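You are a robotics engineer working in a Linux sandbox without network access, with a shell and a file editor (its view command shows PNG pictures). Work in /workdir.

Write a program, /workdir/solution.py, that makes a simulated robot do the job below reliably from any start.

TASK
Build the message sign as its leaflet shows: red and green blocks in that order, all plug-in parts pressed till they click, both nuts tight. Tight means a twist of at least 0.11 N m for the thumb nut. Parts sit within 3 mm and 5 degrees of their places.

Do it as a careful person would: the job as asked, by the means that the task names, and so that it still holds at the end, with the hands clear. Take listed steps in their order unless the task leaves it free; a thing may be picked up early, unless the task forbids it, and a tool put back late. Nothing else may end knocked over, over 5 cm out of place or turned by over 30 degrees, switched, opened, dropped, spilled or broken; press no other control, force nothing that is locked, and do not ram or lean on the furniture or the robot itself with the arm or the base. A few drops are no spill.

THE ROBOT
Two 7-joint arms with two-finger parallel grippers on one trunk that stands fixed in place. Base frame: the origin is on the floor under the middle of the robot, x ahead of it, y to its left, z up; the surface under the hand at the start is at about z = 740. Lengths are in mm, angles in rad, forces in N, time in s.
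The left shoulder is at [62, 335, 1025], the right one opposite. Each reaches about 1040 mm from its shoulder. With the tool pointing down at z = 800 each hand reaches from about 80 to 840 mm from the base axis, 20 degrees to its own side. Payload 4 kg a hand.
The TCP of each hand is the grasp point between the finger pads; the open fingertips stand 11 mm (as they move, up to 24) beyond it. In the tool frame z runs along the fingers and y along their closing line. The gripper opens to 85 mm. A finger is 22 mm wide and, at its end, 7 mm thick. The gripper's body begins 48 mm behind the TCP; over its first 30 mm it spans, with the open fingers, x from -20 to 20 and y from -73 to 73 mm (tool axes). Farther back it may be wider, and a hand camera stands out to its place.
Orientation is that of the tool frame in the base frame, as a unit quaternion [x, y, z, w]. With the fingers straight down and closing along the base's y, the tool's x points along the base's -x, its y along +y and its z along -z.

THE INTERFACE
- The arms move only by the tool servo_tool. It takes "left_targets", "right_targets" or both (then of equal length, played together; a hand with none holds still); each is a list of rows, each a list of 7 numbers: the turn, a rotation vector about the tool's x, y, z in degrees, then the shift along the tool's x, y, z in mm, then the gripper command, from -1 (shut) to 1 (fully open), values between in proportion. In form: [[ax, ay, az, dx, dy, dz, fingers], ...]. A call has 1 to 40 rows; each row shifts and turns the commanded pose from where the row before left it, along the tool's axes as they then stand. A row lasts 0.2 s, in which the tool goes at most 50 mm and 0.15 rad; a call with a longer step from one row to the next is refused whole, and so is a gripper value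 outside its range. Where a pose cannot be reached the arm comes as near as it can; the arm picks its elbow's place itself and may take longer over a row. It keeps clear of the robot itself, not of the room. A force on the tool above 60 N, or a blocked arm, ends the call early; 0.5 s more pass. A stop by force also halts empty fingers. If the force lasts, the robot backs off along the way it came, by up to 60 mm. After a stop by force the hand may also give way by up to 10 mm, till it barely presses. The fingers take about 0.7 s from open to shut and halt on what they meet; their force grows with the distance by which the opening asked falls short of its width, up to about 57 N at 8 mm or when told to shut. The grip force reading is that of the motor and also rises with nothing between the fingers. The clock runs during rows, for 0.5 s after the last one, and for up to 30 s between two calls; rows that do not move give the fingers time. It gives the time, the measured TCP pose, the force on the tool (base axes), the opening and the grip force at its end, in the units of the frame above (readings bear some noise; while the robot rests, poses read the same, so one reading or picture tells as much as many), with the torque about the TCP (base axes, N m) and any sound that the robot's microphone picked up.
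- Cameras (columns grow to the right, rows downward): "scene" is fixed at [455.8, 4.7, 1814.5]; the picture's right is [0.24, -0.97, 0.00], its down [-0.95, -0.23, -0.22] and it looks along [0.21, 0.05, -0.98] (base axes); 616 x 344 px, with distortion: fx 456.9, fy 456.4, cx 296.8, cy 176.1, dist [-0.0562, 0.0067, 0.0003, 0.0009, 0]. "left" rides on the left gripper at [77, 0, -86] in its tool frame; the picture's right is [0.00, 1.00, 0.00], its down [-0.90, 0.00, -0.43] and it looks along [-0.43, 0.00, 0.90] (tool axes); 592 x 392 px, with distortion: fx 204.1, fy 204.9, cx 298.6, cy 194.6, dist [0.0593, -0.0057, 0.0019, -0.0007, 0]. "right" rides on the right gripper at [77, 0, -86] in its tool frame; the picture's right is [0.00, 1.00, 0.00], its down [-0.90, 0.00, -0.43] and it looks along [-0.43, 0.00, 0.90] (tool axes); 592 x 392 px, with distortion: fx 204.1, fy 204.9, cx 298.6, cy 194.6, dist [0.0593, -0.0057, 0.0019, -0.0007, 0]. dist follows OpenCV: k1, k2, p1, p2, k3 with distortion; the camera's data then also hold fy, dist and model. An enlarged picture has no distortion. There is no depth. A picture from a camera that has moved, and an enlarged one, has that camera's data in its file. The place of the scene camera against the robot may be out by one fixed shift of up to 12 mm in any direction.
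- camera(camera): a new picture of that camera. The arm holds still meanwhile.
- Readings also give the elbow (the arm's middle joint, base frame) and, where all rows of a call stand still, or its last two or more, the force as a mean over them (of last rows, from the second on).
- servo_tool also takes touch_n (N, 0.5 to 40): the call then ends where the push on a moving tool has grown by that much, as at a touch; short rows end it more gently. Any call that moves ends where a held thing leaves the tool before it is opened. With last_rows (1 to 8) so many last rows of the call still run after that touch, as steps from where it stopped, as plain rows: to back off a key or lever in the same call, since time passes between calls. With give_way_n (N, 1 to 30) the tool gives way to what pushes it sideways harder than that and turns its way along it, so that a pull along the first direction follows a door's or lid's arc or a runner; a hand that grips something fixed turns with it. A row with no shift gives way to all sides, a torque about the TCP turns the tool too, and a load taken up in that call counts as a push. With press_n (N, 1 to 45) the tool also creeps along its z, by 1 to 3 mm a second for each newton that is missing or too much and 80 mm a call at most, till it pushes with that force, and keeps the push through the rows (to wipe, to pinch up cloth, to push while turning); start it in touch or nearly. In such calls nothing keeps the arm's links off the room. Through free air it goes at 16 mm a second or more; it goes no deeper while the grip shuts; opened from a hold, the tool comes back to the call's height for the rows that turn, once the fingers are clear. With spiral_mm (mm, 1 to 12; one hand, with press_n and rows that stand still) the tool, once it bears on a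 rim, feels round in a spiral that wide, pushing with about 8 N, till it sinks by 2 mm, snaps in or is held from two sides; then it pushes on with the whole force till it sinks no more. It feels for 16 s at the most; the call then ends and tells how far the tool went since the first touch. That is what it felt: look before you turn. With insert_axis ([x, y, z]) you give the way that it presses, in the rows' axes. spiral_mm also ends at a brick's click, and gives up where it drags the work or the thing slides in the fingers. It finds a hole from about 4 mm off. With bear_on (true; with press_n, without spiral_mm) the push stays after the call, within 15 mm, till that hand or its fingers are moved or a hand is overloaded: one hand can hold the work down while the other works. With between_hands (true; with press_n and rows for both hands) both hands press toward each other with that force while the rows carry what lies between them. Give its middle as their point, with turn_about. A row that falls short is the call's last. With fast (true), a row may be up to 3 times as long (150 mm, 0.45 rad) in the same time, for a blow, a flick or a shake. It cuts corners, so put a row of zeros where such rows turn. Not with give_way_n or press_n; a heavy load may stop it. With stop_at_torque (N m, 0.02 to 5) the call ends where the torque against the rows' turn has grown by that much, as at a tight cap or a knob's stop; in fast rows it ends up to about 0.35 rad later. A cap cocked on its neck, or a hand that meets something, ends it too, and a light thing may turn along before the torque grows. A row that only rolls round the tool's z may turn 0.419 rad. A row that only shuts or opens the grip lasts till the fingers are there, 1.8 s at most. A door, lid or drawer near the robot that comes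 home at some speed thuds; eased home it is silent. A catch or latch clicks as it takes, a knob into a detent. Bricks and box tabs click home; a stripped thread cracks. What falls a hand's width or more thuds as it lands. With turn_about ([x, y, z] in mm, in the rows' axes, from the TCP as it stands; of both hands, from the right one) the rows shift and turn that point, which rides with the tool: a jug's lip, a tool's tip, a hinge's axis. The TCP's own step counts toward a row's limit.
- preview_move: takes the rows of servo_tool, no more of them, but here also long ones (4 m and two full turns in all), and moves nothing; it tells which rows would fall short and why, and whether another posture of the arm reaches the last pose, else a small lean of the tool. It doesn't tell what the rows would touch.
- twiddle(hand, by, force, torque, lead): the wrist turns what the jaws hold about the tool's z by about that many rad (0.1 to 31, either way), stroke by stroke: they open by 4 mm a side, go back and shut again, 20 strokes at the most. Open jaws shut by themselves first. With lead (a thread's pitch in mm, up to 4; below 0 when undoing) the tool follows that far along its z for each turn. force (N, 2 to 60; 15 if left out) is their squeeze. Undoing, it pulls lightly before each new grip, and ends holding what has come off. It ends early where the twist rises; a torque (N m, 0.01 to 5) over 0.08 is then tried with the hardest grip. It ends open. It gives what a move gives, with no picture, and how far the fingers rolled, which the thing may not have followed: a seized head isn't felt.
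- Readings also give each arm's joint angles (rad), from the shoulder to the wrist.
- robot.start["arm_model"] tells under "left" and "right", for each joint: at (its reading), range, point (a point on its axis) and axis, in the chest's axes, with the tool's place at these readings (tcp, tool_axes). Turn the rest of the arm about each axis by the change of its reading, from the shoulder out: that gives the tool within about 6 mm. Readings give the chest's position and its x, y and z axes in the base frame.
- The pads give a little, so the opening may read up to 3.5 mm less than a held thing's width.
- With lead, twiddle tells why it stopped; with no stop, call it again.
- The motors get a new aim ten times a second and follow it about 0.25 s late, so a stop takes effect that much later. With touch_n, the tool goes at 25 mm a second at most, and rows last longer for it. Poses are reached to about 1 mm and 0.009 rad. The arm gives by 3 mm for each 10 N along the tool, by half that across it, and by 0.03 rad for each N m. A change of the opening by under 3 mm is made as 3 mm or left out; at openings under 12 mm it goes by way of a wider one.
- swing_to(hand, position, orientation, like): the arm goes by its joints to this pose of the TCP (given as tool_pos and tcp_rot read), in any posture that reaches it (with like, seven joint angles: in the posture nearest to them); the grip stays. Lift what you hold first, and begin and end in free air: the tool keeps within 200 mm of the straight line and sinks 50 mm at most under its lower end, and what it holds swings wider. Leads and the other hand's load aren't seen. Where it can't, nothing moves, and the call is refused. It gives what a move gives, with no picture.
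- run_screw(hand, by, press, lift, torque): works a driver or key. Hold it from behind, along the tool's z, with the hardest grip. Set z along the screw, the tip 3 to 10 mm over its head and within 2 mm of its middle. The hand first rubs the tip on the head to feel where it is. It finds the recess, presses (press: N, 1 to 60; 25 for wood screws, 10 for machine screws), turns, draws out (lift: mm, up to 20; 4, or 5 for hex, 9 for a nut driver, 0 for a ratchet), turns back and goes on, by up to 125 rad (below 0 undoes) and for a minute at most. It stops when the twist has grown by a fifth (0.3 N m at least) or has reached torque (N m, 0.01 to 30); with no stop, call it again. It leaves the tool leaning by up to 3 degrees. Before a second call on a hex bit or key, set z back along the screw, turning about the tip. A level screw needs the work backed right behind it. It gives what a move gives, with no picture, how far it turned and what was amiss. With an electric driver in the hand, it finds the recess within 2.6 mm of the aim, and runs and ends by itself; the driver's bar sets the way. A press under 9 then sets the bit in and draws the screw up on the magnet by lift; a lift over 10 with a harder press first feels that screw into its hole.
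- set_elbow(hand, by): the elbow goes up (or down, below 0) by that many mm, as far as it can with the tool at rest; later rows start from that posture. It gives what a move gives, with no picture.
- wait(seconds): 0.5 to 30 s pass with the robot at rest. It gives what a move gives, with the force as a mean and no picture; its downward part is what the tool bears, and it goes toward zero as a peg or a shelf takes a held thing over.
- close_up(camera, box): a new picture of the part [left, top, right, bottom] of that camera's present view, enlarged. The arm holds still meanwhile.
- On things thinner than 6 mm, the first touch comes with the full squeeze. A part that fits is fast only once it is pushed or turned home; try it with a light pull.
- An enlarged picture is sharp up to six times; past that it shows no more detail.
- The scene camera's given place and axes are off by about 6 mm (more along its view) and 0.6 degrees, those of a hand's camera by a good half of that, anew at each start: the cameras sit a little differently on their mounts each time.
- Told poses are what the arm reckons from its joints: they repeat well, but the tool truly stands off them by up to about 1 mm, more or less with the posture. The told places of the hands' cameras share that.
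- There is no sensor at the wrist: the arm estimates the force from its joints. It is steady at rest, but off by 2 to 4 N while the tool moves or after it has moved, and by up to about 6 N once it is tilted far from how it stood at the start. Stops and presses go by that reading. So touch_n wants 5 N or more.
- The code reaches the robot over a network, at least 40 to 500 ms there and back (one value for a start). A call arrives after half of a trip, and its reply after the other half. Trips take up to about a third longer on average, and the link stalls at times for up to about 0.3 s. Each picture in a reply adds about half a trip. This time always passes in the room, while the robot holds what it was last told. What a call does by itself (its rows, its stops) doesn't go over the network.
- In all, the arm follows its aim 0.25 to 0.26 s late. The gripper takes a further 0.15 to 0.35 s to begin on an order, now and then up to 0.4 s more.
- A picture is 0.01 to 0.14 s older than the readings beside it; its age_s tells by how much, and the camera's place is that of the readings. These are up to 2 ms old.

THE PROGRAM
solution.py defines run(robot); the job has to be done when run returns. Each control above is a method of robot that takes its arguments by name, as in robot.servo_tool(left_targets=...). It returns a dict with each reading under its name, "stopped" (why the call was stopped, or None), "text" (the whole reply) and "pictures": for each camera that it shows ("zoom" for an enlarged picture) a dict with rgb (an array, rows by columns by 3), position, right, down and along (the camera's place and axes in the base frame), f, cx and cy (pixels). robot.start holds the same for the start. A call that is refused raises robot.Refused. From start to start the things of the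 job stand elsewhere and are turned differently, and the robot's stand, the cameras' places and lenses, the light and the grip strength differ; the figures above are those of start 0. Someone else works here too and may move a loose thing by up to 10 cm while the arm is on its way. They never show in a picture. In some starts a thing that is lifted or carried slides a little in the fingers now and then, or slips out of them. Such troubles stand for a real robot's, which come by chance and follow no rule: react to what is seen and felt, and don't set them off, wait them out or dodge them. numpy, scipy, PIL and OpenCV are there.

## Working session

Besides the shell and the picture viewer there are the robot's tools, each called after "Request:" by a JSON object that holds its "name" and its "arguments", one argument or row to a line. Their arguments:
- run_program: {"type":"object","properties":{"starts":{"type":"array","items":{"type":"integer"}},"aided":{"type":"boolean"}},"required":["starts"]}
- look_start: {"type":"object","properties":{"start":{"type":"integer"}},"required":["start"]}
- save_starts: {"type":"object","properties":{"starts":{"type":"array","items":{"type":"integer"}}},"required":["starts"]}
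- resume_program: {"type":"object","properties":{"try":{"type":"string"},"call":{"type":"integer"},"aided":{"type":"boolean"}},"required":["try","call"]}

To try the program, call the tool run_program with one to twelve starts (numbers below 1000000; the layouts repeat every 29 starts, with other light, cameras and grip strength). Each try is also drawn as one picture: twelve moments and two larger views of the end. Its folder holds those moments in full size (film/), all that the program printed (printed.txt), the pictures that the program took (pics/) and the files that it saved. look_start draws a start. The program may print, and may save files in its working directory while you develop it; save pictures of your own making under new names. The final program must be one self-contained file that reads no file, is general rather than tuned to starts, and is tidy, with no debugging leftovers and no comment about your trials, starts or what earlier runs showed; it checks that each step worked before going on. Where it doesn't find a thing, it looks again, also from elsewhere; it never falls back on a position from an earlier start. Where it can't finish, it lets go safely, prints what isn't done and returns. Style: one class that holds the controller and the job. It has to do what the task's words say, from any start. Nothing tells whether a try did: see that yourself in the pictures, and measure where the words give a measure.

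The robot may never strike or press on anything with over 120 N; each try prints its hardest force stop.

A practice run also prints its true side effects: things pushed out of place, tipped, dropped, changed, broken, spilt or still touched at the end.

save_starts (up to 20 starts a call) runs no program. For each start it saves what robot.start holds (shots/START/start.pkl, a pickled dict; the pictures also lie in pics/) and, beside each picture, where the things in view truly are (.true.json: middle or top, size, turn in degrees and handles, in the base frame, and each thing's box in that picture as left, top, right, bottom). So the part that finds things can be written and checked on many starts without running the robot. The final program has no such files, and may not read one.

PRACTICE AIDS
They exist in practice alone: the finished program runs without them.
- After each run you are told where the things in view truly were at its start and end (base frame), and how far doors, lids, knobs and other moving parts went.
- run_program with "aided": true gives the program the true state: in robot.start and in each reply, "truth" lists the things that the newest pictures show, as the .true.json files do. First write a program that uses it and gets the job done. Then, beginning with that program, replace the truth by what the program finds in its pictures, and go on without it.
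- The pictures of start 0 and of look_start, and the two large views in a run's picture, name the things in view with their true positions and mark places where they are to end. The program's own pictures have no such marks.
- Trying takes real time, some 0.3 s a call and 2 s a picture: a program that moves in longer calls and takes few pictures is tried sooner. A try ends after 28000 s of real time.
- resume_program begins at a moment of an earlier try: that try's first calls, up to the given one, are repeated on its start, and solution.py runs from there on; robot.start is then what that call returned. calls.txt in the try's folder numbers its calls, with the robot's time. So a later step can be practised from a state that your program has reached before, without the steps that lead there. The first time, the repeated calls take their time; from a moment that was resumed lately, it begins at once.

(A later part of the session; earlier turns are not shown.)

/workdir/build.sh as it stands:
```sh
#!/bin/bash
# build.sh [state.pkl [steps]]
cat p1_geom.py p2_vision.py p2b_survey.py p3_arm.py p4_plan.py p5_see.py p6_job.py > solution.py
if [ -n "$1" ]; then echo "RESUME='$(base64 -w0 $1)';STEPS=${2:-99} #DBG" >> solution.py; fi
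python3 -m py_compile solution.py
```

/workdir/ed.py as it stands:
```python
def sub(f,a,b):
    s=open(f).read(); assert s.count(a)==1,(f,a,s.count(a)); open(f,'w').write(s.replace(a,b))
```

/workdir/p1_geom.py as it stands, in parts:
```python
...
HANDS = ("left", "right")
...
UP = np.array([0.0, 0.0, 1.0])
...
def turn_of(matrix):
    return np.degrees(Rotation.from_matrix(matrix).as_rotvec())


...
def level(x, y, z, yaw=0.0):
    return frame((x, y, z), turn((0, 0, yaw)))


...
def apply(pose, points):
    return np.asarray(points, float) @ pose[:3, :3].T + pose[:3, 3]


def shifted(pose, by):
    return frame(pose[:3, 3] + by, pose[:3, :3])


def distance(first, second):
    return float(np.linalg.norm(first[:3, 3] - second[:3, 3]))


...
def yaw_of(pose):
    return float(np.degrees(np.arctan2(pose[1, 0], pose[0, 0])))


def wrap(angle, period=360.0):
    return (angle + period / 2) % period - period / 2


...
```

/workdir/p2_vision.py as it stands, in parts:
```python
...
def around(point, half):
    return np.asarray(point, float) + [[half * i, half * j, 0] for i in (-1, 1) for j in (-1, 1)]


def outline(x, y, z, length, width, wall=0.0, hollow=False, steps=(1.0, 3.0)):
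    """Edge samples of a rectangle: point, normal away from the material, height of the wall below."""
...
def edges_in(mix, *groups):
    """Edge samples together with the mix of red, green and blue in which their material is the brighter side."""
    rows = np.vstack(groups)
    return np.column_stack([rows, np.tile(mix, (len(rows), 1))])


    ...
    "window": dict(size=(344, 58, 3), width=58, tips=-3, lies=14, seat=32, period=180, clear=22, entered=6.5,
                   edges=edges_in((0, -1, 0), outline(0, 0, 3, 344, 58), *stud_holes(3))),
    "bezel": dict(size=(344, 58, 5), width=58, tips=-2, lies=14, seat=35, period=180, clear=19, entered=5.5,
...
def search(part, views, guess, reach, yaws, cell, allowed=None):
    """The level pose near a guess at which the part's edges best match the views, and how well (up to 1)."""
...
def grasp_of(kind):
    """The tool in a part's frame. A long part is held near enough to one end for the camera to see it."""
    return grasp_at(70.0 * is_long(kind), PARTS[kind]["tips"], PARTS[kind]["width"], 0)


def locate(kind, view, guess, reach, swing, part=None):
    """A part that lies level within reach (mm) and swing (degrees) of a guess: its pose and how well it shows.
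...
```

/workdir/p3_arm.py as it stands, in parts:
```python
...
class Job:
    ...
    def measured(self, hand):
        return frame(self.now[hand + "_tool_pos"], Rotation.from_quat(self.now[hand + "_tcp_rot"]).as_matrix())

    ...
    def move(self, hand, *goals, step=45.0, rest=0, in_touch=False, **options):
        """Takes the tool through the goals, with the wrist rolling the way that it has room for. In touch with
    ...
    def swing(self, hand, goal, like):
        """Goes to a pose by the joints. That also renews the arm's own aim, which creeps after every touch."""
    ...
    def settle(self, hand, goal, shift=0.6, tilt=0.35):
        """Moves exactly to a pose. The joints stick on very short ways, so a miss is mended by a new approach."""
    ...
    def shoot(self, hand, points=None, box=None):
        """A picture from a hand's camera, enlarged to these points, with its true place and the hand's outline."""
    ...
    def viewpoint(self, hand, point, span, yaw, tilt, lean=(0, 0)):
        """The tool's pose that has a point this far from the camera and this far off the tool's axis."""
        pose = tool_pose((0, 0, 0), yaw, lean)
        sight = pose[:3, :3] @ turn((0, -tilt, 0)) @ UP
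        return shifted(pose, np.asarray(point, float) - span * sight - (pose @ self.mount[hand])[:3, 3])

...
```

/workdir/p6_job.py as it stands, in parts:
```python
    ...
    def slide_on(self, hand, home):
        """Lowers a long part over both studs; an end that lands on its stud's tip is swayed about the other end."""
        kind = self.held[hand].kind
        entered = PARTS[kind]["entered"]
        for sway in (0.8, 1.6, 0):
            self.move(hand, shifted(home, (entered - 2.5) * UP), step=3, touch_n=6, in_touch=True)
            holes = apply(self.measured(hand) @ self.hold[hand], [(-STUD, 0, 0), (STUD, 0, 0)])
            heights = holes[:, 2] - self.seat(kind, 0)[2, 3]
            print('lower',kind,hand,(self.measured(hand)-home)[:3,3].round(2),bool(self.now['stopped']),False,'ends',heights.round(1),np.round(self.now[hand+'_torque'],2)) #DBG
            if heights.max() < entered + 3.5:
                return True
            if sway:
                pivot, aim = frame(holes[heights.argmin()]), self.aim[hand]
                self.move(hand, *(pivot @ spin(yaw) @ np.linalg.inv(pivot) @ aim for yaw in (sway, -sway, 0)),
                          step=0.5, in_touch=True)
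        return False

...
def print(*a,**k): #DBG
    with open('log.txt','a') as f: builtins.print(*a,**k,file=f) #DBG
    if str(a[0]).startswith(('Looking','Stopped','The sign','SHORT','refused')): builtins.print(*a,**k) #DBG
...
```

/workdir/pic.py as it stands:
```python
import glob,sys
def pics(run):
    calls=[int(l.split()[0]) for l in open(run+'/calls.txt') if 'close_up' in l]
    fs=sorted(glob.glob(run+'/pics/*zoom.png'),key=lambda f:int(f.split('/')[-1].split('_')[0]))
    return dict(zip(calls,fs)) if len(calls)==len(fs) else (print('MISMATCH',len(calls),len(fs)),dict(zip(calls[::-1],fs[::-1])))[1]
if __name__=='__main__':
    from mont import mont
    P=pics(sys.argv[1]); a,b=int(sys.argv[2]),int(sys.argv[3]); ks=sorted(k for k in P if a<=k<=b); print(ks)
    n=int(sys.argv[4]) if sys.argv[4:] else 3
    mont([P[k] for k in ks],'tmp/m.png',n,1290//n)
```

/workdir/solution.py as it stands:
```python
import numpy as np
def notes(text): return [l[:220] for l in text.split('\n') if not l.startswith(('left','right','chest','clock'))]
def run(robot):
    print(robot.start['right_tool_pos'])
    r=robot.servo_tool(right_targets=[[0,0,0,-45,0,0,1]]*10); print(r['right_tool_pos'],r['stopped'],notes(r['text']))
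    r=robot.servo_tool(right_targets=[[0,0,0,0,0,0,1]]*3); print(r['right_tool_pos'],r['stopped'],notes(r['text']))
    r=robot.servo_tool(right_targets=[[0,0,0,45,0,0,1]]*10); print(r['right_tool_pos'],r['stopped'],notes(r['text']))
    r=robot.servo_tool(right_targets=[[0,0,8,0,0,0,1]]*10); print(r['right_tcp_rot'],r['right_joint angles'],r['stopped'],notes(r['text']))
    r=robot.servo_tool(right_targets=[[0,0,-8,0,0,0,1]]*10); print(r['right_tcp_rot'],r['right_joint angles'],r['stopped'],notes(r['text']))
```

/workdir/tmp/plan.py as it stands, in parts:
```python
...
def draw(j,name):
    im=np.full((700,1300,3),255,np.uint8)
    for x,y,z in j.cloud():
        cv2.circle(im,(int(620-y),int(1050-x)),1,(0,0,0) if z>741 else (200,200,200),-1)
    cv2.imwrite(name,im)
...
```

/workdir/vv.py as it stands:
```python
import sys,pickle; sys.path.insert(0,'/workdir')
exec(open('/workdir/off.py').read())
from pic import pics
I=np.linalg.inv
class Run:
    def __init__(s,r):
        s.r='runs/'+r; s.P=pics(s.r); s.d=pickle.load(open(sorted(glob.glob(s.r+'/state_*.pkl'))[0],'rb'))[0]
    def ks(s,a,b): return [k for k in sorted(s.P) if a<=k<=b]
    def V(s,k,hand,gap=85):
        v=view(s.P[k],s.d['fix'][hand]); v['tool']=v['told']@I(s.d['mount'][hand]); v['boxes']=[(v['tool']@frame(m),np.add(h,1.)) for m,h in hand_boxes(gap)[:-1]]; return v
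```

View /workdir/tmp/m.png

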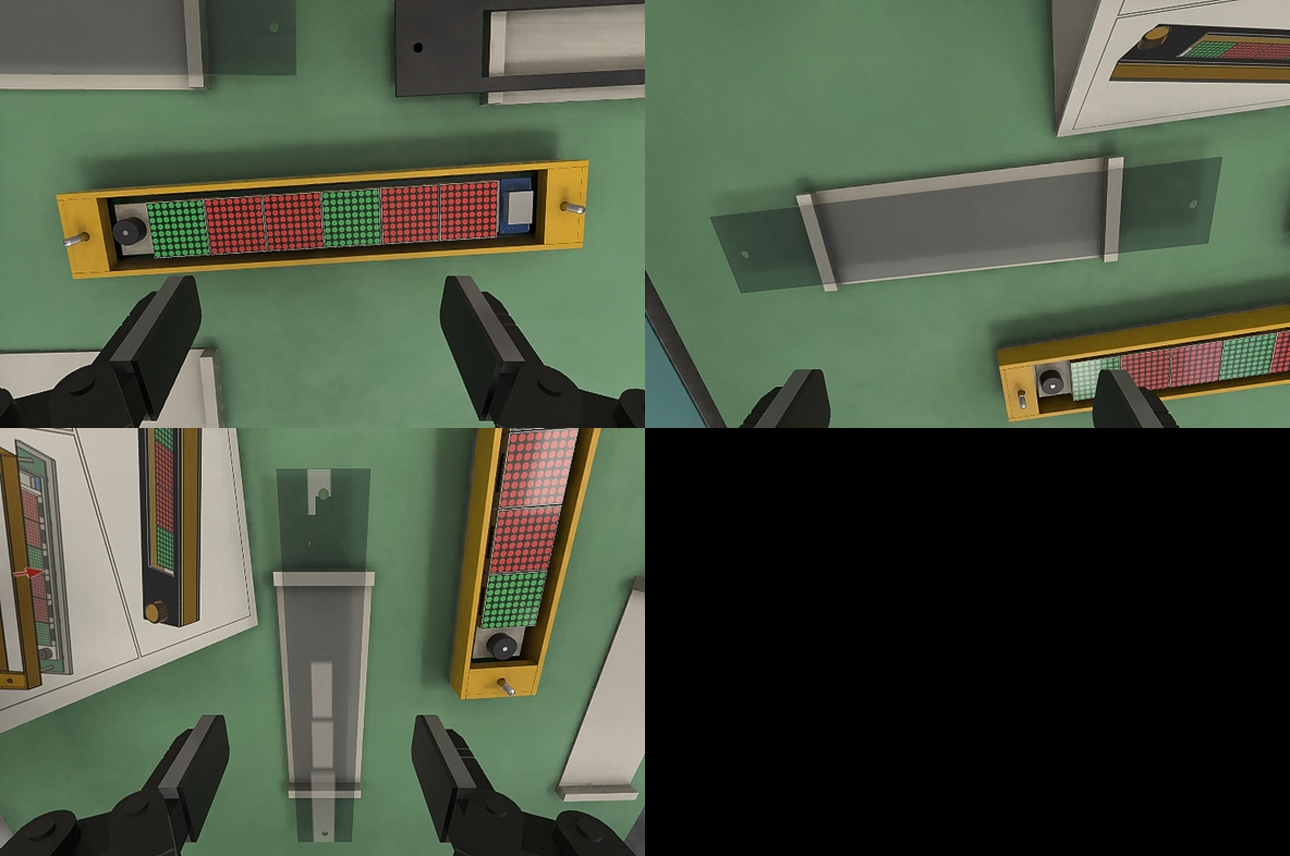

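```bash
cd /workdir && cat > tmp/a3.py <<'E'
from vv import *
r=Run('036_start76')
v=r.V(374,'left',72)
g=level(733.8,258.4,754,89.71)
P=PARTS['window']
for dy in range(-8,9,2):
    gg=shifted(g,(0,dy,0)); p,s=search(P,[v],gg,(1,1),[89.71],1.0)
    across=dict(P,edges=P['edges'][np.abs(P['edges'][:,3])>.7])
    print(dy,round(s,3),p[:2,3],[round(x,2) for x in (fit(P,[v],gg,(2,2,.4,.1,.1,2),(2,1.2,.5))[1],fit(across,[v],gg,(.3,.1,.1,.01,.01,.01),(1.,))[1])])
im=draw(v,P,g); cv2.imwrite('tmp/m.png',cv2.resize(np.hstack([im[20:140,220:380],im[272:392,220:380]]),None,fx=4,fy=4,interpolation=cv2.INTER_NEAREST))
E
./px tmp/a3.py
```

```text
MISMATCH 114 52
-8 0.49 [732.8 250.4] [0.58, 0.0]
-6 0.503 [732.8 252.4] [0.65, 0.26]
-4 0.507 [732.8 253.4] [0.7, 0.22]
-2 0.488 [732.8 256.4] [0.7, 0.34]
0 0.492 [733.8 258.4] [0.7, 0.34]
2 0.49 [732.8 260.4] [0.71, 0.18]
4 0.496 [732.8 261.4] [0.69, 0.22]
6 0.48 [733.8 263.4] [0.59, 0.08]
8 0.473 [733.8 266.4] [0.57, 0.0]
```

View /workdir/tmp/m.png

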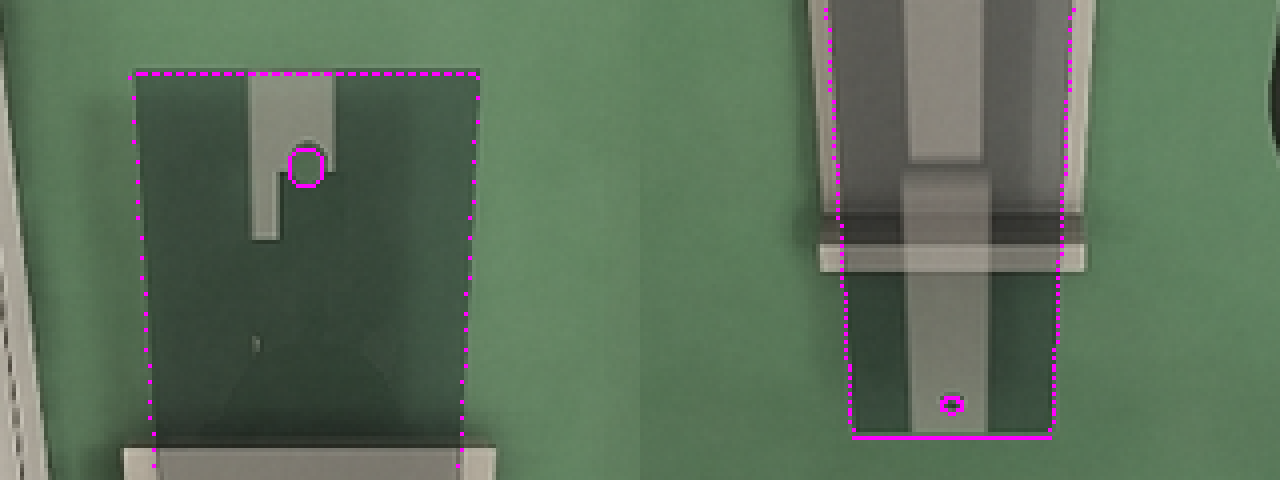

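```bash
cd /workdir && cat runs/034_start76/pics/*_zoom.json | head -c 400; cat > tmp/a4.py <<'E'
from vv import *
import re,io,contextlib,collections
def ends(P,v,g):
    across=dict(P,edges=P['edges'][np.abs(P['edges'][:,3])>.7]); return fit(across,[v],g,(.3,.1,.1,.01,.01,.01),(1.,))[1]
W=PARTS['window']; W2=dict(W,edges=np.column_stack([W['edges'][:,:6],np.tile((.45,-1,.15),(len(W['edges']),1))]))
out=collections.defaultdict(list)
for d in sorted(glob.glob('runs/032*')+glob.glob('runs/034*')):
    r=Run(d[5:]); t=open(d+'/log.txt').read()
    for st in t.split('== step ')[1:]:
        kind=st.split()[0]; c=int(st.split('\n')[0].split()[-1])
        if kind not in('plate','board','surround','window','bezel'): continue
        ks=r.ks(c,c+80); i=-1; prev=None
        for l in st.split('\n')[1:]:
            if l.startswith(('Looking','pick')): break
            m=re.match(r'  locate (\w+) (\S+) (\S+) \[(.*)\] (\S+)',l)
            if not m: continue
            xyz=list(map(float,m[4].split())); yaw=float(m[5])
            if m[1]=='board' and prev is not None and abs(abs(wrap(yaw-prev))-180)<3 and i==0: prev=None; continue
            prev=yaw; i+=1; k=m[1]; g=level(*xyz[:2],TABLE+PARTS[k]['lies'],yaw)
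            best=None
            for h in HANDS:
                v=r.V(ks[i],h,80); p,a,_=fit(PARTS[k],[v],g,(1,1,.4,.1,.1,1),(1,.5))
                q=np.linalg.norm(p[:2,3]-g[:2,3])-a
                if best is None or q<best[0]: best=(q,v,p,a)
            _,v,p,a=best
            if k=='rest': v['boxes']=v['boxes']
            out[k].append(round(ends(PARTS[k],v,p),2))
            if k=='window':
                with contextlib.redirect_stdout(io.StringIO()):
                    res=[locate(k,v,g,8,3,P) for P in (W,W2)]
                out['w'].append([res[0][1],res[1][1],res[1][0][1,3]-g[1,3]])
for k,v in out.items():
    if k!='w': print(k,len(v),sorted(v)[:12])
w=np.array(out['w']); print(w[np.argsort(w[:,0])].T.round(2).tolist())
E
./px tmp/a4.py
```

```text
{"position": [614.1, -527.0, 1084.4], "right": [-0.9905, -0.0014, -0.1375], "down": [-0.0605, 0.9027, 0.4259], "along": [0.1235, 0.4301, -0.8943], "f": 274.8, "cx": 298.3, "cy": 250.9, "age_s": 0.109}{"position": [613.7, -356.4, 1085.3], "right": [-0.9902, -0.0016, -0.1394], "down": [-0.0612, 0.9033, 0.4245], "along": [0.1253, 0.4289, -0.8946], "f": 274.8, "cx": 298.3, "cy": 250.9, "age_s": 0.083}plate 24 [0.0, 0.0, 0.0, 0.0, 0.0, 0.0, 0.0, 0.0, 0.0, 0.0, 0.0, 0.0]
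board 40 [0.0, 0.0, 0.0, 0.0, 0.0, 0.0, 0.09, 0.59, 0.77, 0.82, 0.96, 0.97]
surround 41 [0.0, 0.0, 0.0, 0.58, 0.63, 0.95, 0.97, 0.98, 0.99, 1.0, 1.0, 1.0]
window 48 [0.0, 0.0, 0.0, 0.0, 0.0, 0.0, 0.0, 0.0, 0.0, 0.0, 0.0, 0.0]
rest 20 [0.0, 0.0, 0.2, 0.38, 0.39, 0.42, 0.43, 0.47, 0.49, 0.5, 0.5, 0.5]
bezel 42 [0.0, 0.0, 0.0, 0.0, 0.0, 0.0, 0.0, 0.0, 0.0, 0.0, 0.0, 0.0]
[[-0.03, 0.0, 0.0, 0.0, 0.0, 0.0, 0.0, 0.0, 0.0, 0.0, 0.0, 0.0, 0.0, 0.0, 0.0, 0.0, 0.0, 0.0, 0.0, 0.0, 0.0, 0.0, 0.54, 0.55, 0.56, 0.58, 0.59, 0.6, 0.63, 0.64, 0.67, 0.67, 0.67, 0.69, 0.71, 0.72, 0.72, 0.72, 0.73, 0.74, 0.75, 0.75, 0.76, 0.76, 0.76, 0.77, 0.77, 0.77], [-0.01, 0.0, 0.0, 0.0, 0.0, 0.0, 0.0, 0.0, 0.0, 0.0, 0.0, 0.0, 0.0, 0.0, 0.0, 0.0, 0.0, 0.0, 0.0, 0.0, 0.0, 0.0, 0.46, 0.53, 0.55, 0.47, 0.55, 0.58, 0.59, 0.53, 0.63, 0.54, 0.64, 0.59, 0.57, 0.61, 0.62, 0.59, 0.63, 0.6, 0.62, 0.62, 0.65, 0.63, 0.64, 0.64, 0.67, 0.63], [-8.0, 5.0, 1.0, 5.9, -5.96, -8.0, -1.16, 7.37, 7.0, 7.0, 7.01, 5.0, -7.0, -8.0, 7.01, -2.0, 2.92, 3.0, 0.64, 6.0, -7.99, 6.97, 6.31, 0.33, 0.48, 3.42, -5.96, -0.01, -0.31, 0.4, -0.58, -0.54, -0.14, 0.21, -0.06, 0.12, -0.57, -0.5, 0.12, -0.21, 0.27, -0.2, -0.21, -0.14, 0.24, 0.23, 0.39, -0.06]]
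```

```bash
cd /workdir && sed -i 's/r.ks(c,c+80)/r.ks(c+1,c+80)/' tmp/a4.py && ./px tmp/a4.py
```

```text
plate 24 [0.47, 0.47, 0.69, 0.87, 0.91, 0.91, 0.91, 0.91, 0.91, 0.92, 0.92, 0.92]
board 40 [0.79, 0.91, 0.95, 0.96, 0.96, 0.96, 0.96, 0.97, 0.97, 0.97, 0.98, 0.98]
surround 41 [0.0, 0.0, 0.0, 0.58, 0.63, 0.95, 0.97, 0.98, 0.99, 1.0, 1.0, 1.0]
window 48 [0.27, 0.36, 0.55, 0.57, 0.6, 0.64, 0.65, 0.66, 0.66, 0.69, 0.71, 0.72]
rest 20 [0.56, 0.57, 0.57, 0.58, 0.72, 0.74, 0.74, 0.75, 0.75, 0.75, 0.75, 0.75]
bezel 42 [0.5, 0.5, 0.97, 0.98, 1.0, 1.0, 1.0, 1.0, 1.0, 1.0, 1.0, 1.0]
[[0.11, 0.45, 0.49, 0.54, 0.55, 0.55, 0.58, 0.58, 0.59, 0.6, 0.61, 0.61, 0.62, 0.63, 0.65, 0.67, 0.67, 0.67, 0.68, 0.69, 0.69, 0.71, 0.72, 0.72, 0.72, 0.73, 0.73, 0.73, 0.75, 0.75, 0.75, 0.76, 0.76, 0.76, 0.76, 0.76, 0.76, 0.77, 0.77, 0.77, 0.77, 0.78, 0.78, 0.78, 0.78, 0.79, 0.79, 0.8], [0.48, 0.52, 0.47, 0.54, 0.55, 0.55, 0.55, 0.57, 0.56, 0.58, 0.57, 0.49, 0.56, 0.59, 0.53, 0.58, 0.55, 0.64, 0.64, 0.65, 0.59, 0.61, 0.63, 0.62, 0.61, 0.6, 0.62, 0.61, 0.61, 0.62, 0.63, 0.64, 0.65, 0.65, 0.62, 0.62, 0.65, 0.65, 0.64, 0.63, 0.64, 0.65, 0.67, 0.65, 0.65, 0.66, 0.67, 0.66], [-0.02, 6.33, -0.02, -0.08, -0.0, 0.06, -0.05, 0.03, -0.0, -0.01, 0.09, 0.0, -0.03, -0.01, 0.05, 0.02, -0.0, 0.05, 0.01, -0.03, 0.01, 0.01, 0.02, 0.02, -0.06, -0.01, -0.04, 0.01, 0.02, -0.0, -0.0, 0.02, 0.04, 0.06, 0.02, 0.05, -0.0, -0.01, 0.03, -0.03, 0.05, 0.02, -0.01, 0.02, 0.05, 0.01, -0.04, -0.04]]
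```

```bash
cd /workdir && grep -h "locate window" runs/032*/log.txt runs/034*/log.txt | awk '{print $3,$4,$6}' | tr '\n' '|' | cut -c1-900; cat > tmp/a5.py <<'E'
from vv import *
import re,io,contextlib,collections
W=PARTS['window']; mixes=[(0,-1,0),(.7,-1.6,.25),(.45,-1.3,.15)]
Ws=[dict(W,edges=np.column_stack([W['edges'][:,:6],np.tile(m,(len(W['edges']),1))])) for m in mixes]
out=collections.defaultdict(list)
for d in sorted(glob.glob('runs/032*')+glob.glob('runs/034*')):
    r=Run(d[5:]); t=open(d+'/log.txt').read()
    ks=r.ks(0,999)[:7]; views=[r.V(k,'right' if i<4 else 'left') for i,k in enumerate(ks)]
    m=re.findall(r"\('window', (-?\d+), (-?\d+), (-?\d+)\)",t)[2]; g=level(int(m[0]),int(m[1]),754,int(m[2]))
    res=[search(P,views,g,(100,100),[int(m[2])],2.5) for P in Ws]
    out['survey'].append([s if distance(p,g)<8 else -s for p,s in res])
    for st in t.split('== step ')[1:]:
        kind=st.split()[0]; c=int(st.split('\n')[0].split()[-1])
        if kind!='window' or 'Looking' in st: continue
        ks=r.ks(c+1,c+80); i=-1; hand=re.search(r'pick window (\w+)',st)[1]
        for l in st.split('\n')[1:]:
            w=l.split()[:2]
            if not w or w[0] not in('locate','taken','held','CHECK') : continue
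            i+=1
            if w[0]=='locate' and w[1]=='window':
                m=re.match(r'  locate (\w+) (\S+) (\S+) \[(.*)\] (\S+)',l); xyz=list(map(float,m[4].split())); g=level(*xyz[:2],754,float(m[5]))
                v=max((r.V(ks[i],h,80) for h in HANDS),key=lambda v:(lambda f:f[1]-distance(f[0],g))(fit(W,[v],g,(1,1,.4,.1,.1,1),(1,.5))))
                with contextlib.redirect_stdout(io.StringIO()): out['locate'].append([locate('window',v,g,8,3,P)[1] for P in Ws])
            if w[0] in('taken','held'):
                v=r.V(ks[i],hand,56); g=v['tool']@I(grasp_of('window'))
                f=[fit(P,[v],g,(2,.5,1,.5,1,.4)) for P in Ws]; out[w[0]].append([x[1] for x in f]); out[w[0]+'d'].append([-np.linalg.norm(apply(x[0],(158,0,0))[:2]-apply(f[0][0],(158,0,0))[:2]) for x in f])
            if w[0]=='CHECK':
                m=re.findall(r'  sign \S+ \[(.*?)\] (\S+)',st)[-1]; g=level(*map(float,m[0].split()[:2]),772,float(m[1])); v=r.V(ks[i],hand)
                f=[fit(P,[v],g,(2,2,2,1,1,2),(3,2,1,.5)) for P in Ws]; out['check'].append([x[1] for x in f]); out['checkd'].append([-distance(x[0],g) for x in f])
for k,v in out.items():
    v=np.sort(np.array(v),0); print(k,len(v),[v[:4,i].round(2).tolist()+[np.median(v[:,i]).round(2).item()] for i in range(len(mixes))])
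E
./px tmp/a5.py
```

```text
0.67 0.88 104.6|0.69 0.9 104.2|0.74 0.97 104.|0.6 0.78 233.|0.68 0.88 232.1|0.78 0.96 232.3|0.7 0.85 49.8|0.6 0.78 64.1|0.77 0.94 64.1|0.76 0.94 247.8|0.75 0.94 246.6|0.79 0.96 246.8|0.53 0.66 27.4|0.54 0.8 34.|0.78 0.96 33.6|0.62 0.84 232.|0.69 0.88 233.9|0.75 0.79 234.5|0.74 0.94 174.9|0.73 0.94 173.7|0.76 0.95 173.5|0.76 0.94 249.1|0.73 0.88 248.3|0.78 0.96 248.9|0.72 0.94 174.3|0.61 0.86 174.8|0.72 0.89 105.1|0.67 0.9 119.3|0.74 0.96 117.9|0.78 0.94 248.7|0.58 0.83 248.3|0.63 0.82 109.7|0.77 0.95 110.|0.56 0.84 55.1|0.65 0.86 55.8|0.76 0.94 56.1|0.69 0.92 56.2|0.57 0.83 130.8|0.62 0.8 129.9|0.56 0.79 108.5|0.73 0.93 108.|0.71 0.93 267.8|0.49 0.71 267.7|0.76 0.94 258.|0.5 0.71 257.8|0.76 0.94 162.|0.77 0.96 161.8|0.76 0.93 181.6|0.74 0.95 181.7|0.79 1.0 181.9|
survey 20 [[0.62, 0.62, 0.63, 0.65, 0.66], [0.63, 0.65, 0.65, 0.67, 0.68], [0.61, 0.64, 0.64, 0.66, 0.67]]
locate 46 [[0.11, 0.45, 0.49, 0.54, 0.73], [0.55, 0.55, 0.58, 0.6, 0.72], [0.51, 0.52, 0.56, 0.58, 0.7]]
taken 18 [[0.87, 0.88, 0.91, 0.94, 1.0], [0.92, 0.94, 0.95, 0.97, 0.99], [0.87, 0.92, 0.94, 0.95, 1.0]]
takend 18 [[-0.0, -0.0, -0.0, -0.0, 0.0], [-0.06, -0.03, -0.03, -0.03, -0.02], [-0.04, -0.02, -0.02, -0.02, -0.01]]
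held 20 [[0.66, 0.74, 0.75, 0.78, 0.9], [0.63, 0.8, 0.8, 0.84, 0.89], [0.63, 0.79, 0.8, 0.84, 0.91]]
heldd 20 [[-0.0, -0.0, -0.0, -0.0, 0.0], [-0.55, -0.48, -0.07, -0.06, -0.03], [-0.46, -0.14, -0.06, -0.05, -0.01]]
check 22 [[0.37, 0.47, 0.58, 0.61, 0.63], [0.51, 0.57, 0.58, 0.61, 0.64], [0.5, 0.55, 0.57, 0.61, 0.63]]
checkd 22 [[-1.35, -1.23, -1.18, -0.99, -0.63], [-1.79, -1.21, -0.96, -0.88, -0.62], [-1.89, -1.21, -0.95, -0.94, -0.65]]
```

```bash
cd /workdir && ./px - <<'E'
from ed import sub
sub('p2_vision.py','edges_in((0, -1, 0), outline(0, 0, 3, 344, 58)','edges_in((0.7, -1.6, 0.25), outline(0, 0, 3, 344, 58)')
E
./build.sh runs/034_start76/state_309.pkl 3 && echo "TEST=[(0,-2.2,0,0.8),(0,2,0,0.7),(0,2,0,-0.7)] #DBG" >> solution.py
```

```text
(no output)
```

Request:
{"name": "resume_program", "arguments": {
  "try": "034_start76",
  "call": 309
}}

```text
start 76: the program ran to its end; ended at 754 s after 136 calls; force stops 0; side effects: none; picture: runs/037_start76/film.png
truly, at the start (base frame, mm): sign back plate middle [611.0, 70.0, 764.0], turned -87.0 degrees; driver board middle [462.0, 264.0, 758.0], turned -89.0 degrees; sign surround middle [493.0, -94.0, 752.0], turned -92.0 degrees; sign window middle [734.0, 259.0, 755.0], turned -90.0 degrees; sign bezel middle [728.0, -149.0, 756.0], turned -87.0 degrees; green dot matrix block middle [574.0, 391.0, 747.0], turned 80.0 degrees; red dot matrix block middle [549.0, 310.0, 747.0], turned 109.0 degrees; red dot matrix block middle [569.0, -338.0, 747.0], turned 168.0 degrees; green dot matrix block middle [577.0, -203.0, 747.0], turned -90.0 degrees; red dot matrix block middle [578.0, 458.0, 747.0], turned -163.0 degrees; red dot matrix block middle [614.0, 309.0, 747.0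], turned 151.0 degrees; controller card middle [649.0, -300.0, 747.0], turned -64.0 degrees; buzzer middle [424.0, -64.0, 748.0], turned -47.0 degrees; thumb nut middle [514.0, -363.0, 747.0], turned 2.0 degrees; thumb nut middle [700.0, -383.0, 747.0], turned 158.0 degrees; parts rest middle [462.0, 264.0, 747.0], turned -89.0 degrees
truly, at the end (base frame, mm): sign back plate middle [612.0, 70.0, 764.0], turned -87.0 degrees; driver board middle [612.0, 70.0, 756.0], turned -87.0 degrees; sign surround middle [612.0, 70.0, 760.0], turned -87.0 degrees; sign window middle [612.0, 70.0, 773.0], turned -87.0 degrees; sign bezel middle [612.0, 70.0, 777.0], turned -87.0 degrees; green dot matrix block middle [607.0, 167.0, 762.0], turned -87.0 degrees; red dot matrix block middle [609.0, 128.0, 762.0], turned 93.0 degrees; red dot matrix block middle [615.0, 12.0, 762.0], turned -87.0 degrees; green dot matrix block middle [613.0, 50.0, 762.0], turned -87.0 degrees; red dot matrix block middle [618.0, -27.0, 762.0], turned 93.0 degrees; red dot matrix block middle [611.0, 89.0, 762.0], turned 93.0 degrees; controller card middle [619.0, -62.0, 762.0], turned 93.0 degrees; thumb nut middle [514.0, -363.0, 747.0], turned 2.0 degrees; thumb nut middle [700.0, -383.0, 747.0], turned 158.0 degrees; power lead middle [569.0, -475.0, 743.0]; power plug middle [664.0, -523.0, 747.0], turned -90.0 degrees
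Looking again: the fingers missed the surround.
The sign is built.
```

```bash
cd /workdir && cat $(ls -d runs/* | tail -1)/log.txt | grep -v "^stock\|locate" | cut -c1-150
```

```text
== step surround 0 t 517 call 0
pick surround left 9.7 0 [ 0.6  0.1 -0.4] None
Looking again: the fingers missed the surround.
pick surround left 9.4 0 [-0.2  0.1 -0.2] None
  taken 1.0 [-1.33  0.04 -0.01] [-0.01  0.07  0.03]
  held 1.0 [ 0.14  0.06 -0.21] [ 0.03  0.24 -0.06] [1.0, 1.0, 0.71, 0.51]
  sign 0.98 [610.17  69.42 740.01] 93.25 [0.22 0.64 0.28]
lower surround left [ 0.68  0.56 24.09] True False ends [26.6 23.1] [-0.21  0.18  0.15]
lower surround left [ 1.48  1.06 15.59] True False ends [18.1 14.6] [-0.36  0.42 -0.23]
lower surround left [ 0.48  0.96 14.69] True False ends [13.9 15. ] [-0.63  0.35  0.15]
  held 1.0 [0.02 0.03 0.1 ] [ 0.08  0.73 -0.1 ] [1.0, 0.86, 0.65, 0.48]
  sign 0.89 [609.29  68.9  739.99] 93.24 [0.24 0.59 0.29]
lower surround left [-0.19  0.04 25.01] True False ends [25. 25.] [-0.3  -0.04  0.05]
lower surround left [-2.19  0.04 19.51] True False ends [20.2 19.3] [-0.05  0.19  0.14]
lower surround left [-1.19  0.44 18.11] True False ends [15.8 19. ] [-0.24  0.05 -0.25]
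  held 1.0 [-1.07  0.07 -1.28] [ 0.01  1.87 -0.07] [1.0, 1.0, 0.89, 0.64]
  sign 0.86 [610.68  68.85 740.02] 93.29 [0.27 0.57 0.29]
lower surround left [ 0.8   0.2  19.15] True False ends [23.  17.7] [0.18 0.38 0.22]
lower surround left [ 0.1   0.2  12.15] True False ends [18. 10.] [0.23 0.19 0.35]
lower surround left [-0.    0.7   5.05] True False ends [4.4 5.3] [-0.18  0.09  0.24]
  CHECK surround 0.84 [ 0.42 -0.14 -1.04] [ 1.21 -0.5  -0.09]
== step window 0 t 678 call 85
pick window left 9.3 0 [-0.3  0.6  0. ] None
  taken 0.94 [-1.08  0.04 -0.01] [-0.    0.05  0.04]
  held 0.81 [0.33 0.02 0.44] [ 0.01 -1.07  0.01] [0.81, 0.71, 0.34, 0.18]
  sign 1.0 [611.59  70.19 740.  ] 93.17 [0.2  0.27 0.3 ]
   settle [0.92 0.06 0.79] [-0.22  0.12  0.21]
lower window left [-0.08 -0.34  5.69] False False ends [9.  4.4] [ 0.25 -0.18  0.16]
  CHECK window 0.68 [-0.06  0.51 -1.01] [0.05 0.   0.06]
== step bezel 0 t 712 call 109
pick bezel right 9.4 0 [-0.2 -0.7 -0.3] None
  taken 0.82 [-1.14  0.09 -0.  ] [0.   0.01 0.09]
  held 0.78 [-0.02  0.03  0.02] [ 0.02  0.13 -0.01] [0.78, 0.74, 0.58, 0.41]
  sign 1.0 [611.94  69.97 740.01] 93.24 [0.2  0.32 0.3 ]
lower bezel right [ 0.18 -0.32  2.74] False False ends [3.3 2.5] [-0.03  0.06  0.11]
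  CHECK bezel 0.86 [-0.8   0.31 -0.94] [-0.03  0.22 -0.08]
The sign is built.
```

```bash
cd /workdir && ./px - <<'E'
from ed import sub
sub('p6_job.py','''        for sway in (0.8, 1.6, 0):
            self.move(hand, shifted(home, (entered - 2.5) * UP), step=3, touch_n=6, in_touch=True)''','''        for push, sway in ((9, 0.7), (16, 1.2), (16, 0)):
            self.move(hand, shifted(home, (entered - 2.5) * UP), step=3, touch_n=push, in_touch=True)''')
sub('p6_job.py','''"""Lowers a long part over both studs; an end that lands on its stud's tip is swayed about the other end."""''','''"""Lowers a long part over both studs. Where it sticks, it is swayed about its lower end and pushed on."""''')
sub('p6_job.py',"np.round(self.now[hand+'_torque'],2))","np.round(self.now[hand+'_torque'],2),self.now[hand+'_ft_force'])")
E
./build.sh runs/034_start76/state_309.pkl 3 && echo "TEST=[(0,-2.2,0,0.8),(0,3.5,0,-1.2),(0,3.5,0,1.2)] #DBG" >> solution.py
```

```text
(no output)
```

Request:
{"name": "resume_program", "arguments": {
  "try": "034_start76",
  "call": 309
}}

```text
start 76: the program ran to its end; ended at 755 s after 143 calls; force stops 0; side effects: none; picture: runs/038_start76/film.png
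truly, at the start (base frame, mm): sign back plate middle [611.0, 70.0, 764.0], turned -87.0 degrees; driver board middle [462.0, 264.0, 758.0], turned -89.0 degrees; sign surround middle [493.0, -94.0, 752.0], turned -92.0 degrees; sign window middle [734.0, 259.0, 755.0], turned -90.0 degrees; sign bezel middle [728.0, -149.0, 756.0], turned -87.0 degrees; green dot matrix block middle [574.0, 391.0, 747.0], turned 80.0 degrees; red dot matrix block middle [549.0, 310.0, 747.0], turned 109.0 degrees; red dot matrix block middle [569.0, -338.0, 747.0], turned 168.0 degrees; green dot matrix block middle [577.0, -203.0, 747.0], turned -90.0 degrees; red dot matrix block middle [578.0, 458.0, 747.0], turned -163.0 degrees; red dot matrix block middle [614.0, 309.0, 747.0], turned 151.0 degrees; controller card middle [649.0, -300.0, 747.0], turned -64.0 degrees; buzzer middle [424.0, -64.0, 748.0], turned -47.0 degrees; thumb nut middle [514.0, -363.0, 747.0], turned 2.0 degrees; thumb nut middle [700.0, -383.0, 747.0], turned 158.0 degrees; parts rest middle [462.0, 264.0, 747.0], turned -89.0 degrees
truly, at the end (base frame, mm): sign back plate middle [616.0, 71.0, 764.0], turned -89.0 degrees; driver board middle [616.0, 71.0, 756.0], turned -89.0 degrees; sign surround middle [616.0, 71.0, 760.0], turned -89.0 degrees; sign window middle [615.0, 71.0, 773.0], turned -89.0 degrees; sign bezel middle [616.0, 71.0, 777.0], turned -89.0 degrees; green dot matrix block middle [614.0, 168.0, 762.0], turned -89.0 degrees; red dot matrix block middle [615.0, 129.0, 762.0], turned 91.0 degrees; red dot matrix block middle [617.0, 13.0, 762.0], turned -89.0 degrees; green dot matrix block middle [616.0, 52.0, 762.0], turned -89.0 degrees; red dot matrix block middle [618.0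, -26.0, 762.0], turned 91.0 degrees; red dot matrix block middle [616.0, 90.0, 762.0], turned 91.0 degrees; controller card middle [619.0, -61.0, 762.0], turned 91.0 degrees; thumb nut middle [514.0, -363.0, 747.0], turned 2.0 degrees; thumb nut middle [700.0, -383.0, 747.0], turned 158.0 degrees; power lead middle [569.0, -475.0, 743.0]; power plug middle [664.0, -523.0, 747.0], turned -90.0 degrees
Looking again: the fingers missed the surround.
The sign is built.
```

```bash
cd /workdir && cat $(ls -d runs/* | tail -1)/log.txt | grep -v "^stock\|locate\|pick\|taken" | cut -c1-150
```

```text
== step surround 0 t 517 call 0
Looking again: the fingers missed the surround.
  held 0.97 [ 0.81  0.01 -4.83] [ 0.03 -2.75 -0.07] [0.68, 0.79, 0.97, 0.99]
  sign 0.95 [610.1   69.52 740.  ] 93.25 [0.2  0.59 0.27]
lower surround left [ 0.22  0.51 24.79] True False ends [29.7 23. ] [-0.19  0.09  0.15] [0.3, 1.9, -1.2]
lower surround left [ 0.32  0.71 24.69] True False ends [27.6 23.6] [0.24 0.08 0.28] [0.3, 1.8, -0.3]
lower surround left [ 0.52  0.81 24.79] True False ends [26.4 24.2] [-0.43 -0.04  0.36] [0.5, 3.2, -1.8]
  held 0.99 [ 0.66  0.17 -4.98] [-0.01 -2.44 -0.1 ] [0.77, 0.94, 0.99, 0.98]
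  sign 0.6 [609.05  69.97 739.99] 93.22 [0.32 0.68 0.29]
   settle [ 0.07  0.2  -0.12] [ 0.22 -0.18  0.25]
lower surround left [0.77 1.5  7.78] True False ends [13.5  5.6] [-0.18  0.16  0.12] [2.7, 3.5, -0.4]
lower surround left [1.97 1.3  4.88] False False ends [2.8 5.6] [-0.49  0.51 -0.36] [4.9, 6.0, 3.8]
  CHECK surround 0.29 [ 0.63 -0.4  -0.67] [ 0.06 -0.27  0.3 ]
  CHECK surround 0.86 [-0.25 -0.06 -1.47] [ 0.14 -0.07  0.01]
== step window 0 t 646 call 74
  held 0.86 [ 0.04  0.06 -0.13] [-0.    0.09  0.  ] [0.86, 0.88, 0.71, 0.43]
  sign 1.0 [615.14  71.24 740.  ] 91.37 [0.2  0.27 0.3 ]
   settle [ 0.63 -0.08 -0.4 ] [0.13 0.17 0.12]
lower window left [ 0.53 -0.18 14.5 ] True False ends [13.1 15. ] [-0.14  0.21  0.17] [-1.0, 1.3, 1.3]
lower window left [ 0.83 -0.08 14.  ] False False ends [12.3 14.7] [-0.44  0.17  0.24] [-3.4, 4.0, 13.3]
lower window left [ 1.43  0.02 12.2 ] False False ends [11.1 12.6] [-0.17  0.23  0.26] [-3.2, 4.0, 11.5]
  held 0.93 [ 0.29 -0.01 -2.43] [-0.03 -1.63 -0.06] [0.88, 0.93, 0.83, 0.12]
  sign 1.0 [614.9   71.01 740.  ] 91.38 [0.2  0.26 0.3 ]
   settle [ 0.49 -0.54  0.72] [ 0.04  0.02 -0.22]
   settle [ 0.69 -0.24  1.02] [ 0.12 -0.07  0.27]
lower window left [0.09 0.16 4.02] False False ends [4.8 3.7] [-0.31 -0.05  0.02] [0.6, 0.7, -1.6]
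  CHECK window 0.65 [ 0.04  0.27 -0.86] [ 0.06 -0.03  0.07]
== step bezel 0 t 710 call 116
  held 0.75 [-0.07  0.08 -0.02] [ 0.03  0.19 -0.05] [0.75, 0.74, 0.62, 0.44]
  sign 1.0 [615.49  70.78 740.01] 91.46 [0.21 0.32 0.3 ]
lower bezel right [-0.31  0.2   2.91] False False ends [3.1 2.8] [ 0.21 -0.1   0.11] [0.1, -0.6, -1.8]
  CHECK bezel 0.87 [-0.33  0.01 -0.84] [-0.03  0.22 -0.1 ]
The sign is built.
```

```bash
cd /workdir && ./build.sh runs/034_start76/state_309.pkl 1 && cat >> solution.py <<'E'
def slide_on(self,hand,home):
    other=HANDS[hand=='left']; kind='surround'
    def look(tag):
        part=self.measured(hand)@self.hold[hand]
        print(tag,(self.measured(hand)-home)[:3,3],turn_of((self.measured(hand)@np.linalg.inv(home))[:3,:3]),self.now[hand+'_ft_force'],self.now[hand+'_torque'],self.now['stopped'])
        self.shoot(hand,apply(part,around((158,0,24),16)))
        self.shoot(other,apply(part,around((-158,0,24),16)))
    far=apply(home@self.hold[hand],(-158,0,55))
    self.move(other,self.viewpoint(other,far,130,yaw_of(self.sign),0,(0,0)))
    for off in ((0,0,0,0),(0,0,0,0),(2,0,0,0),(-2,0,0,0)):
        h=home@self.hold[hand]@level(*off)@np.linalg.inv(self.hold[hand])
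        self.settle(hand,shifted(h,36*UP))
        self.move(hand,shifted(h,29*UP),step=3); look('above')
        self.move(hand,shifted(h,1*UP),step=3,touch_n=6,in_touch=True); look('stop')
        self.move(hand,shifted(h,50*UP),step=3,in_touch=True)
        self.swing(hand,shifted(h,50*UP),self.now[hand+'_joint angles'])
    raise SystemExit
Job.slide_on=slide_on
_r=run
def run(robot):
    try: _r(robot)
    except SystemExit: pass
E
```

```text
(no output)
```

Request:
{"name": "resume_program", "arguments": {
  "try": "034_start76",
  "call": 309
}}

```text
start 76: the program ran to its end; ended at 738 s after 142 calls; force stops 0; side effects: sign shell is still touched; picture: runs/039_start76/film.png
truly, at the start (base frame, mm): sign back plate middle [611.0, 70.0, 764.0], turned -87.0 degrees; driver board middle [462.0, 264.0, 758.0], turned -89.0 degrees; sign surround middle [493.0, -94.0, 752.0], turned -92.0 degrees; sign window middle [734.0, 259.0, 755.0], turned -90.0 degrees; sign bezel middle [728.0, -149.0, 756.0], turned -87.0 degrees; green dot matrix block middle [574.0, 391.0, 747.0], turned 80.0 degrees; red dot matrix block middle [549.0, 310.0, 747.0], turned 109.0 degrees; red dot matrix block middle [569.0, -338.0, 747.0], turned 168.0 degrees; green dot matrix block middle [577.0, -203.0, 747.0], turned -90.0 degrees; red dot matrix block middle [578.0, 458.0, 747.0], turned -163.0 degrees; red dot matrix block middle [614.0, 309.0, 747.0], turned 151.0 degrees; controller card middle [649.0, -300.0, 747.0], turned -64.0 degrees; buzzer middle [424.0, -64.0, 748.0], turned -47.0 degrees; thumb nut middle [514.0, -363.0, 747.0], turned 2.0 degrees; thumb nut middle [700.0, -383.0, 747.0], turned 158.0 degrees; parts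 rest middle [462.0, 264.0, 747.0], turned -89.0 degrees
truly, at the end (base frame, mm): sign back plate middle [612.0, 76.0, 764.0], turned -86.0 degrees; driver board middle [612.0, 76.0, 756.0], turned -86.0 degrees; sign surround middle [612.0, 84.0, 856.0], turned -87.0 degrees; sign window middle [734.0, 259.0, 755.0], turned -90.0 degrees; sign bezel middle [728.0, -149.0, 756.0], turned -87.0 degrees; green dot matrix block middle [606.0, 173.0, 762.0], turned -86.0 degrees; red dot matrix block middle [608.0, 134.0, 762.0], turned 94.0 degrees; red dot matrix block middle [615.0, 18.0, 762.0], turned -86.0 degrees; green dot matrix block middle [613.0, 56.0, 762.0], turned -87.0 degrees; red dot matrix block middle [618.0, -21.0, 762.0], turned 94.0 degrees; red dot matrix block middle [610.0, 95.0, 762.0], turned 94.0 degrees; controller card middle [620.0, -56.0, 762.0], turned 94.0 degrees; thumb nut middle [514.0, -363.0, 747.0], turned 2.0 degrees; thumb nut middle [700.0, -383.0, 747.0], turned 158.0 degrees; parts rest middle [728.0, -149.0, 747.0], turned -87.0 degrees; buzzer holder middle [640.0, -220.0, 745.0], turned -90.0 degrees
[]
refused it found no way there; nothing moved
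SHORT left  [ 2.83 13.49 52.88] 3.3149735898002874 71 [0.253, 1.065, -0.759, 0.906, 0.654, 1.367, 0.682] [416.0, 244.9, 1232.0] [5.7, 27.3, -8.7] []
SHORT left  [ 8.5   6.93 36.11] 3.1360376965858556 84 [0.255, 1.068, -0.757, 0.908, 0.654, 1.361, 0.679] [416.9, 245.1, 1231.1] [3.8, 25.7, -6.5] []
SHORT left  [ 2.52 12.95 50.16] 3.2280024751679846 72 [0.255, 1.068, -0.757, 0.909, 0.654, 1.361, 0.677] [416.9, 245.1, 1231.1] [6.1, 26.1, -7.1] []
SHORT left  [ 8.56 18.84 36.13] 4.839421453025145 63 [0.255, 1.068, -0.757, 0.909, 0.654, 1.36, 0.677] [416.0, 245.0, 1232.2] [8.2, 25.6, -7.0] []
SHORT left  [ 2.43 12.95 50.16] 3.2280024751679846 72 [0.255, 1.068, -0.757, 0.908, 0.654, 1.361, 0.679] [417.0, 245.0, 1231.0] [5.4, 25.1, -7.7] []
SHORT left  [ 8.5   6.81 36.12] 3.1575306807693893 84 [0.255, 1.068, -0.757, 0.909, 0.654, 1.361, 0.677] [417.0, 244.9, 1230.9] [6.6, 26.7, -6.3] []
SHORT left  [ 2.53 12.85 50.16] 3.2280024751679846 72 [0.255, 1.068, -0.757, 0.909, 0.654, 1.36, 0.677] [416.0, 244.9, 1231.9] [7.4, 25.7, -6.7] []
SHORT left  [ 3.21 12.43 56.66] 3.3126087633314727 72 [0.255, 1.068, -0.757, 0.909, 0.654, 1.358, 0.679] [417.0, 245.1, 1231.0] [5.7, 26.7, -6.5] []
refused it found no way there; nothing moved
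SHORT left  [ 2.3  11.16 50.02] 3.2187409822304036 74 [0.251, 1.065, -0.752, 0.915, 0.651, 1.358, 0.684] [416.0, 246.1, 1233.0] [4.4, 24.5, -5.9] []
SHORT left  [ 8.37  5.11 36.03] 2.913760456866693 87 [0.251, 1.065, -0.752, 0.915, 0.651, 1.358, 0.684] [416.0, 246.1, 1233.0] [4.4, 24.4, -5.9] []
SHORT left  [ 2.83 10.88 49.54] 3.422042931492058 73 [0.25, 1.063, -0.754, 0.92, 0.651, 1.351, 0.684] [416.0, 246.1, 1233.0] [6.1, 23.8, -6.4] []
SHORT left  [ 8.81 16.94 35.53] 5.088221693283422 66 [0.25, 1.065, -0.752, 0.92, 0.651, 1.351, 0.682] [416.0, 246.1, 1233.0] [5.2, 24.5, -6.3] []
SHORT left  [ 2.73 10.93 49.52] 3.36005933439512 74 [0.25, 1.065, -0.752, 0.92, 0.651, 1.351, 0.684] [416.0, 246.1, 1233.0] [4.4, 25.8, -5.8] []
SHORT left  [ 8.78  4.93 35.54] 2.9086079144497976 87 [0.25, 1.065, -0.752, 0.92, 0.651, 1.351, 0.684] [416.0, 246.1, 1233.0] [4.5, 25.1, -4.8] []
SHORT left  [ 2.73 11.02 49.52] 3.36005933439512 74 [0.25, 1.065, -0.752, 0.92, 0.651, 1.351, 0.684] [416.0, 246.1, 1233.0] [4.7, 25.3, -4.4] []
SHORT left  [ 2.4  11.07 55.52] 3.360061515540706 75 [0.25, 1.065, -0.754, 0.922, 0.651, 1.349, 0.682] [416.0, 247.3, 1233.0] [6.3, 25.7, -4.1] []
refused it found no way there; nothing moved
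```

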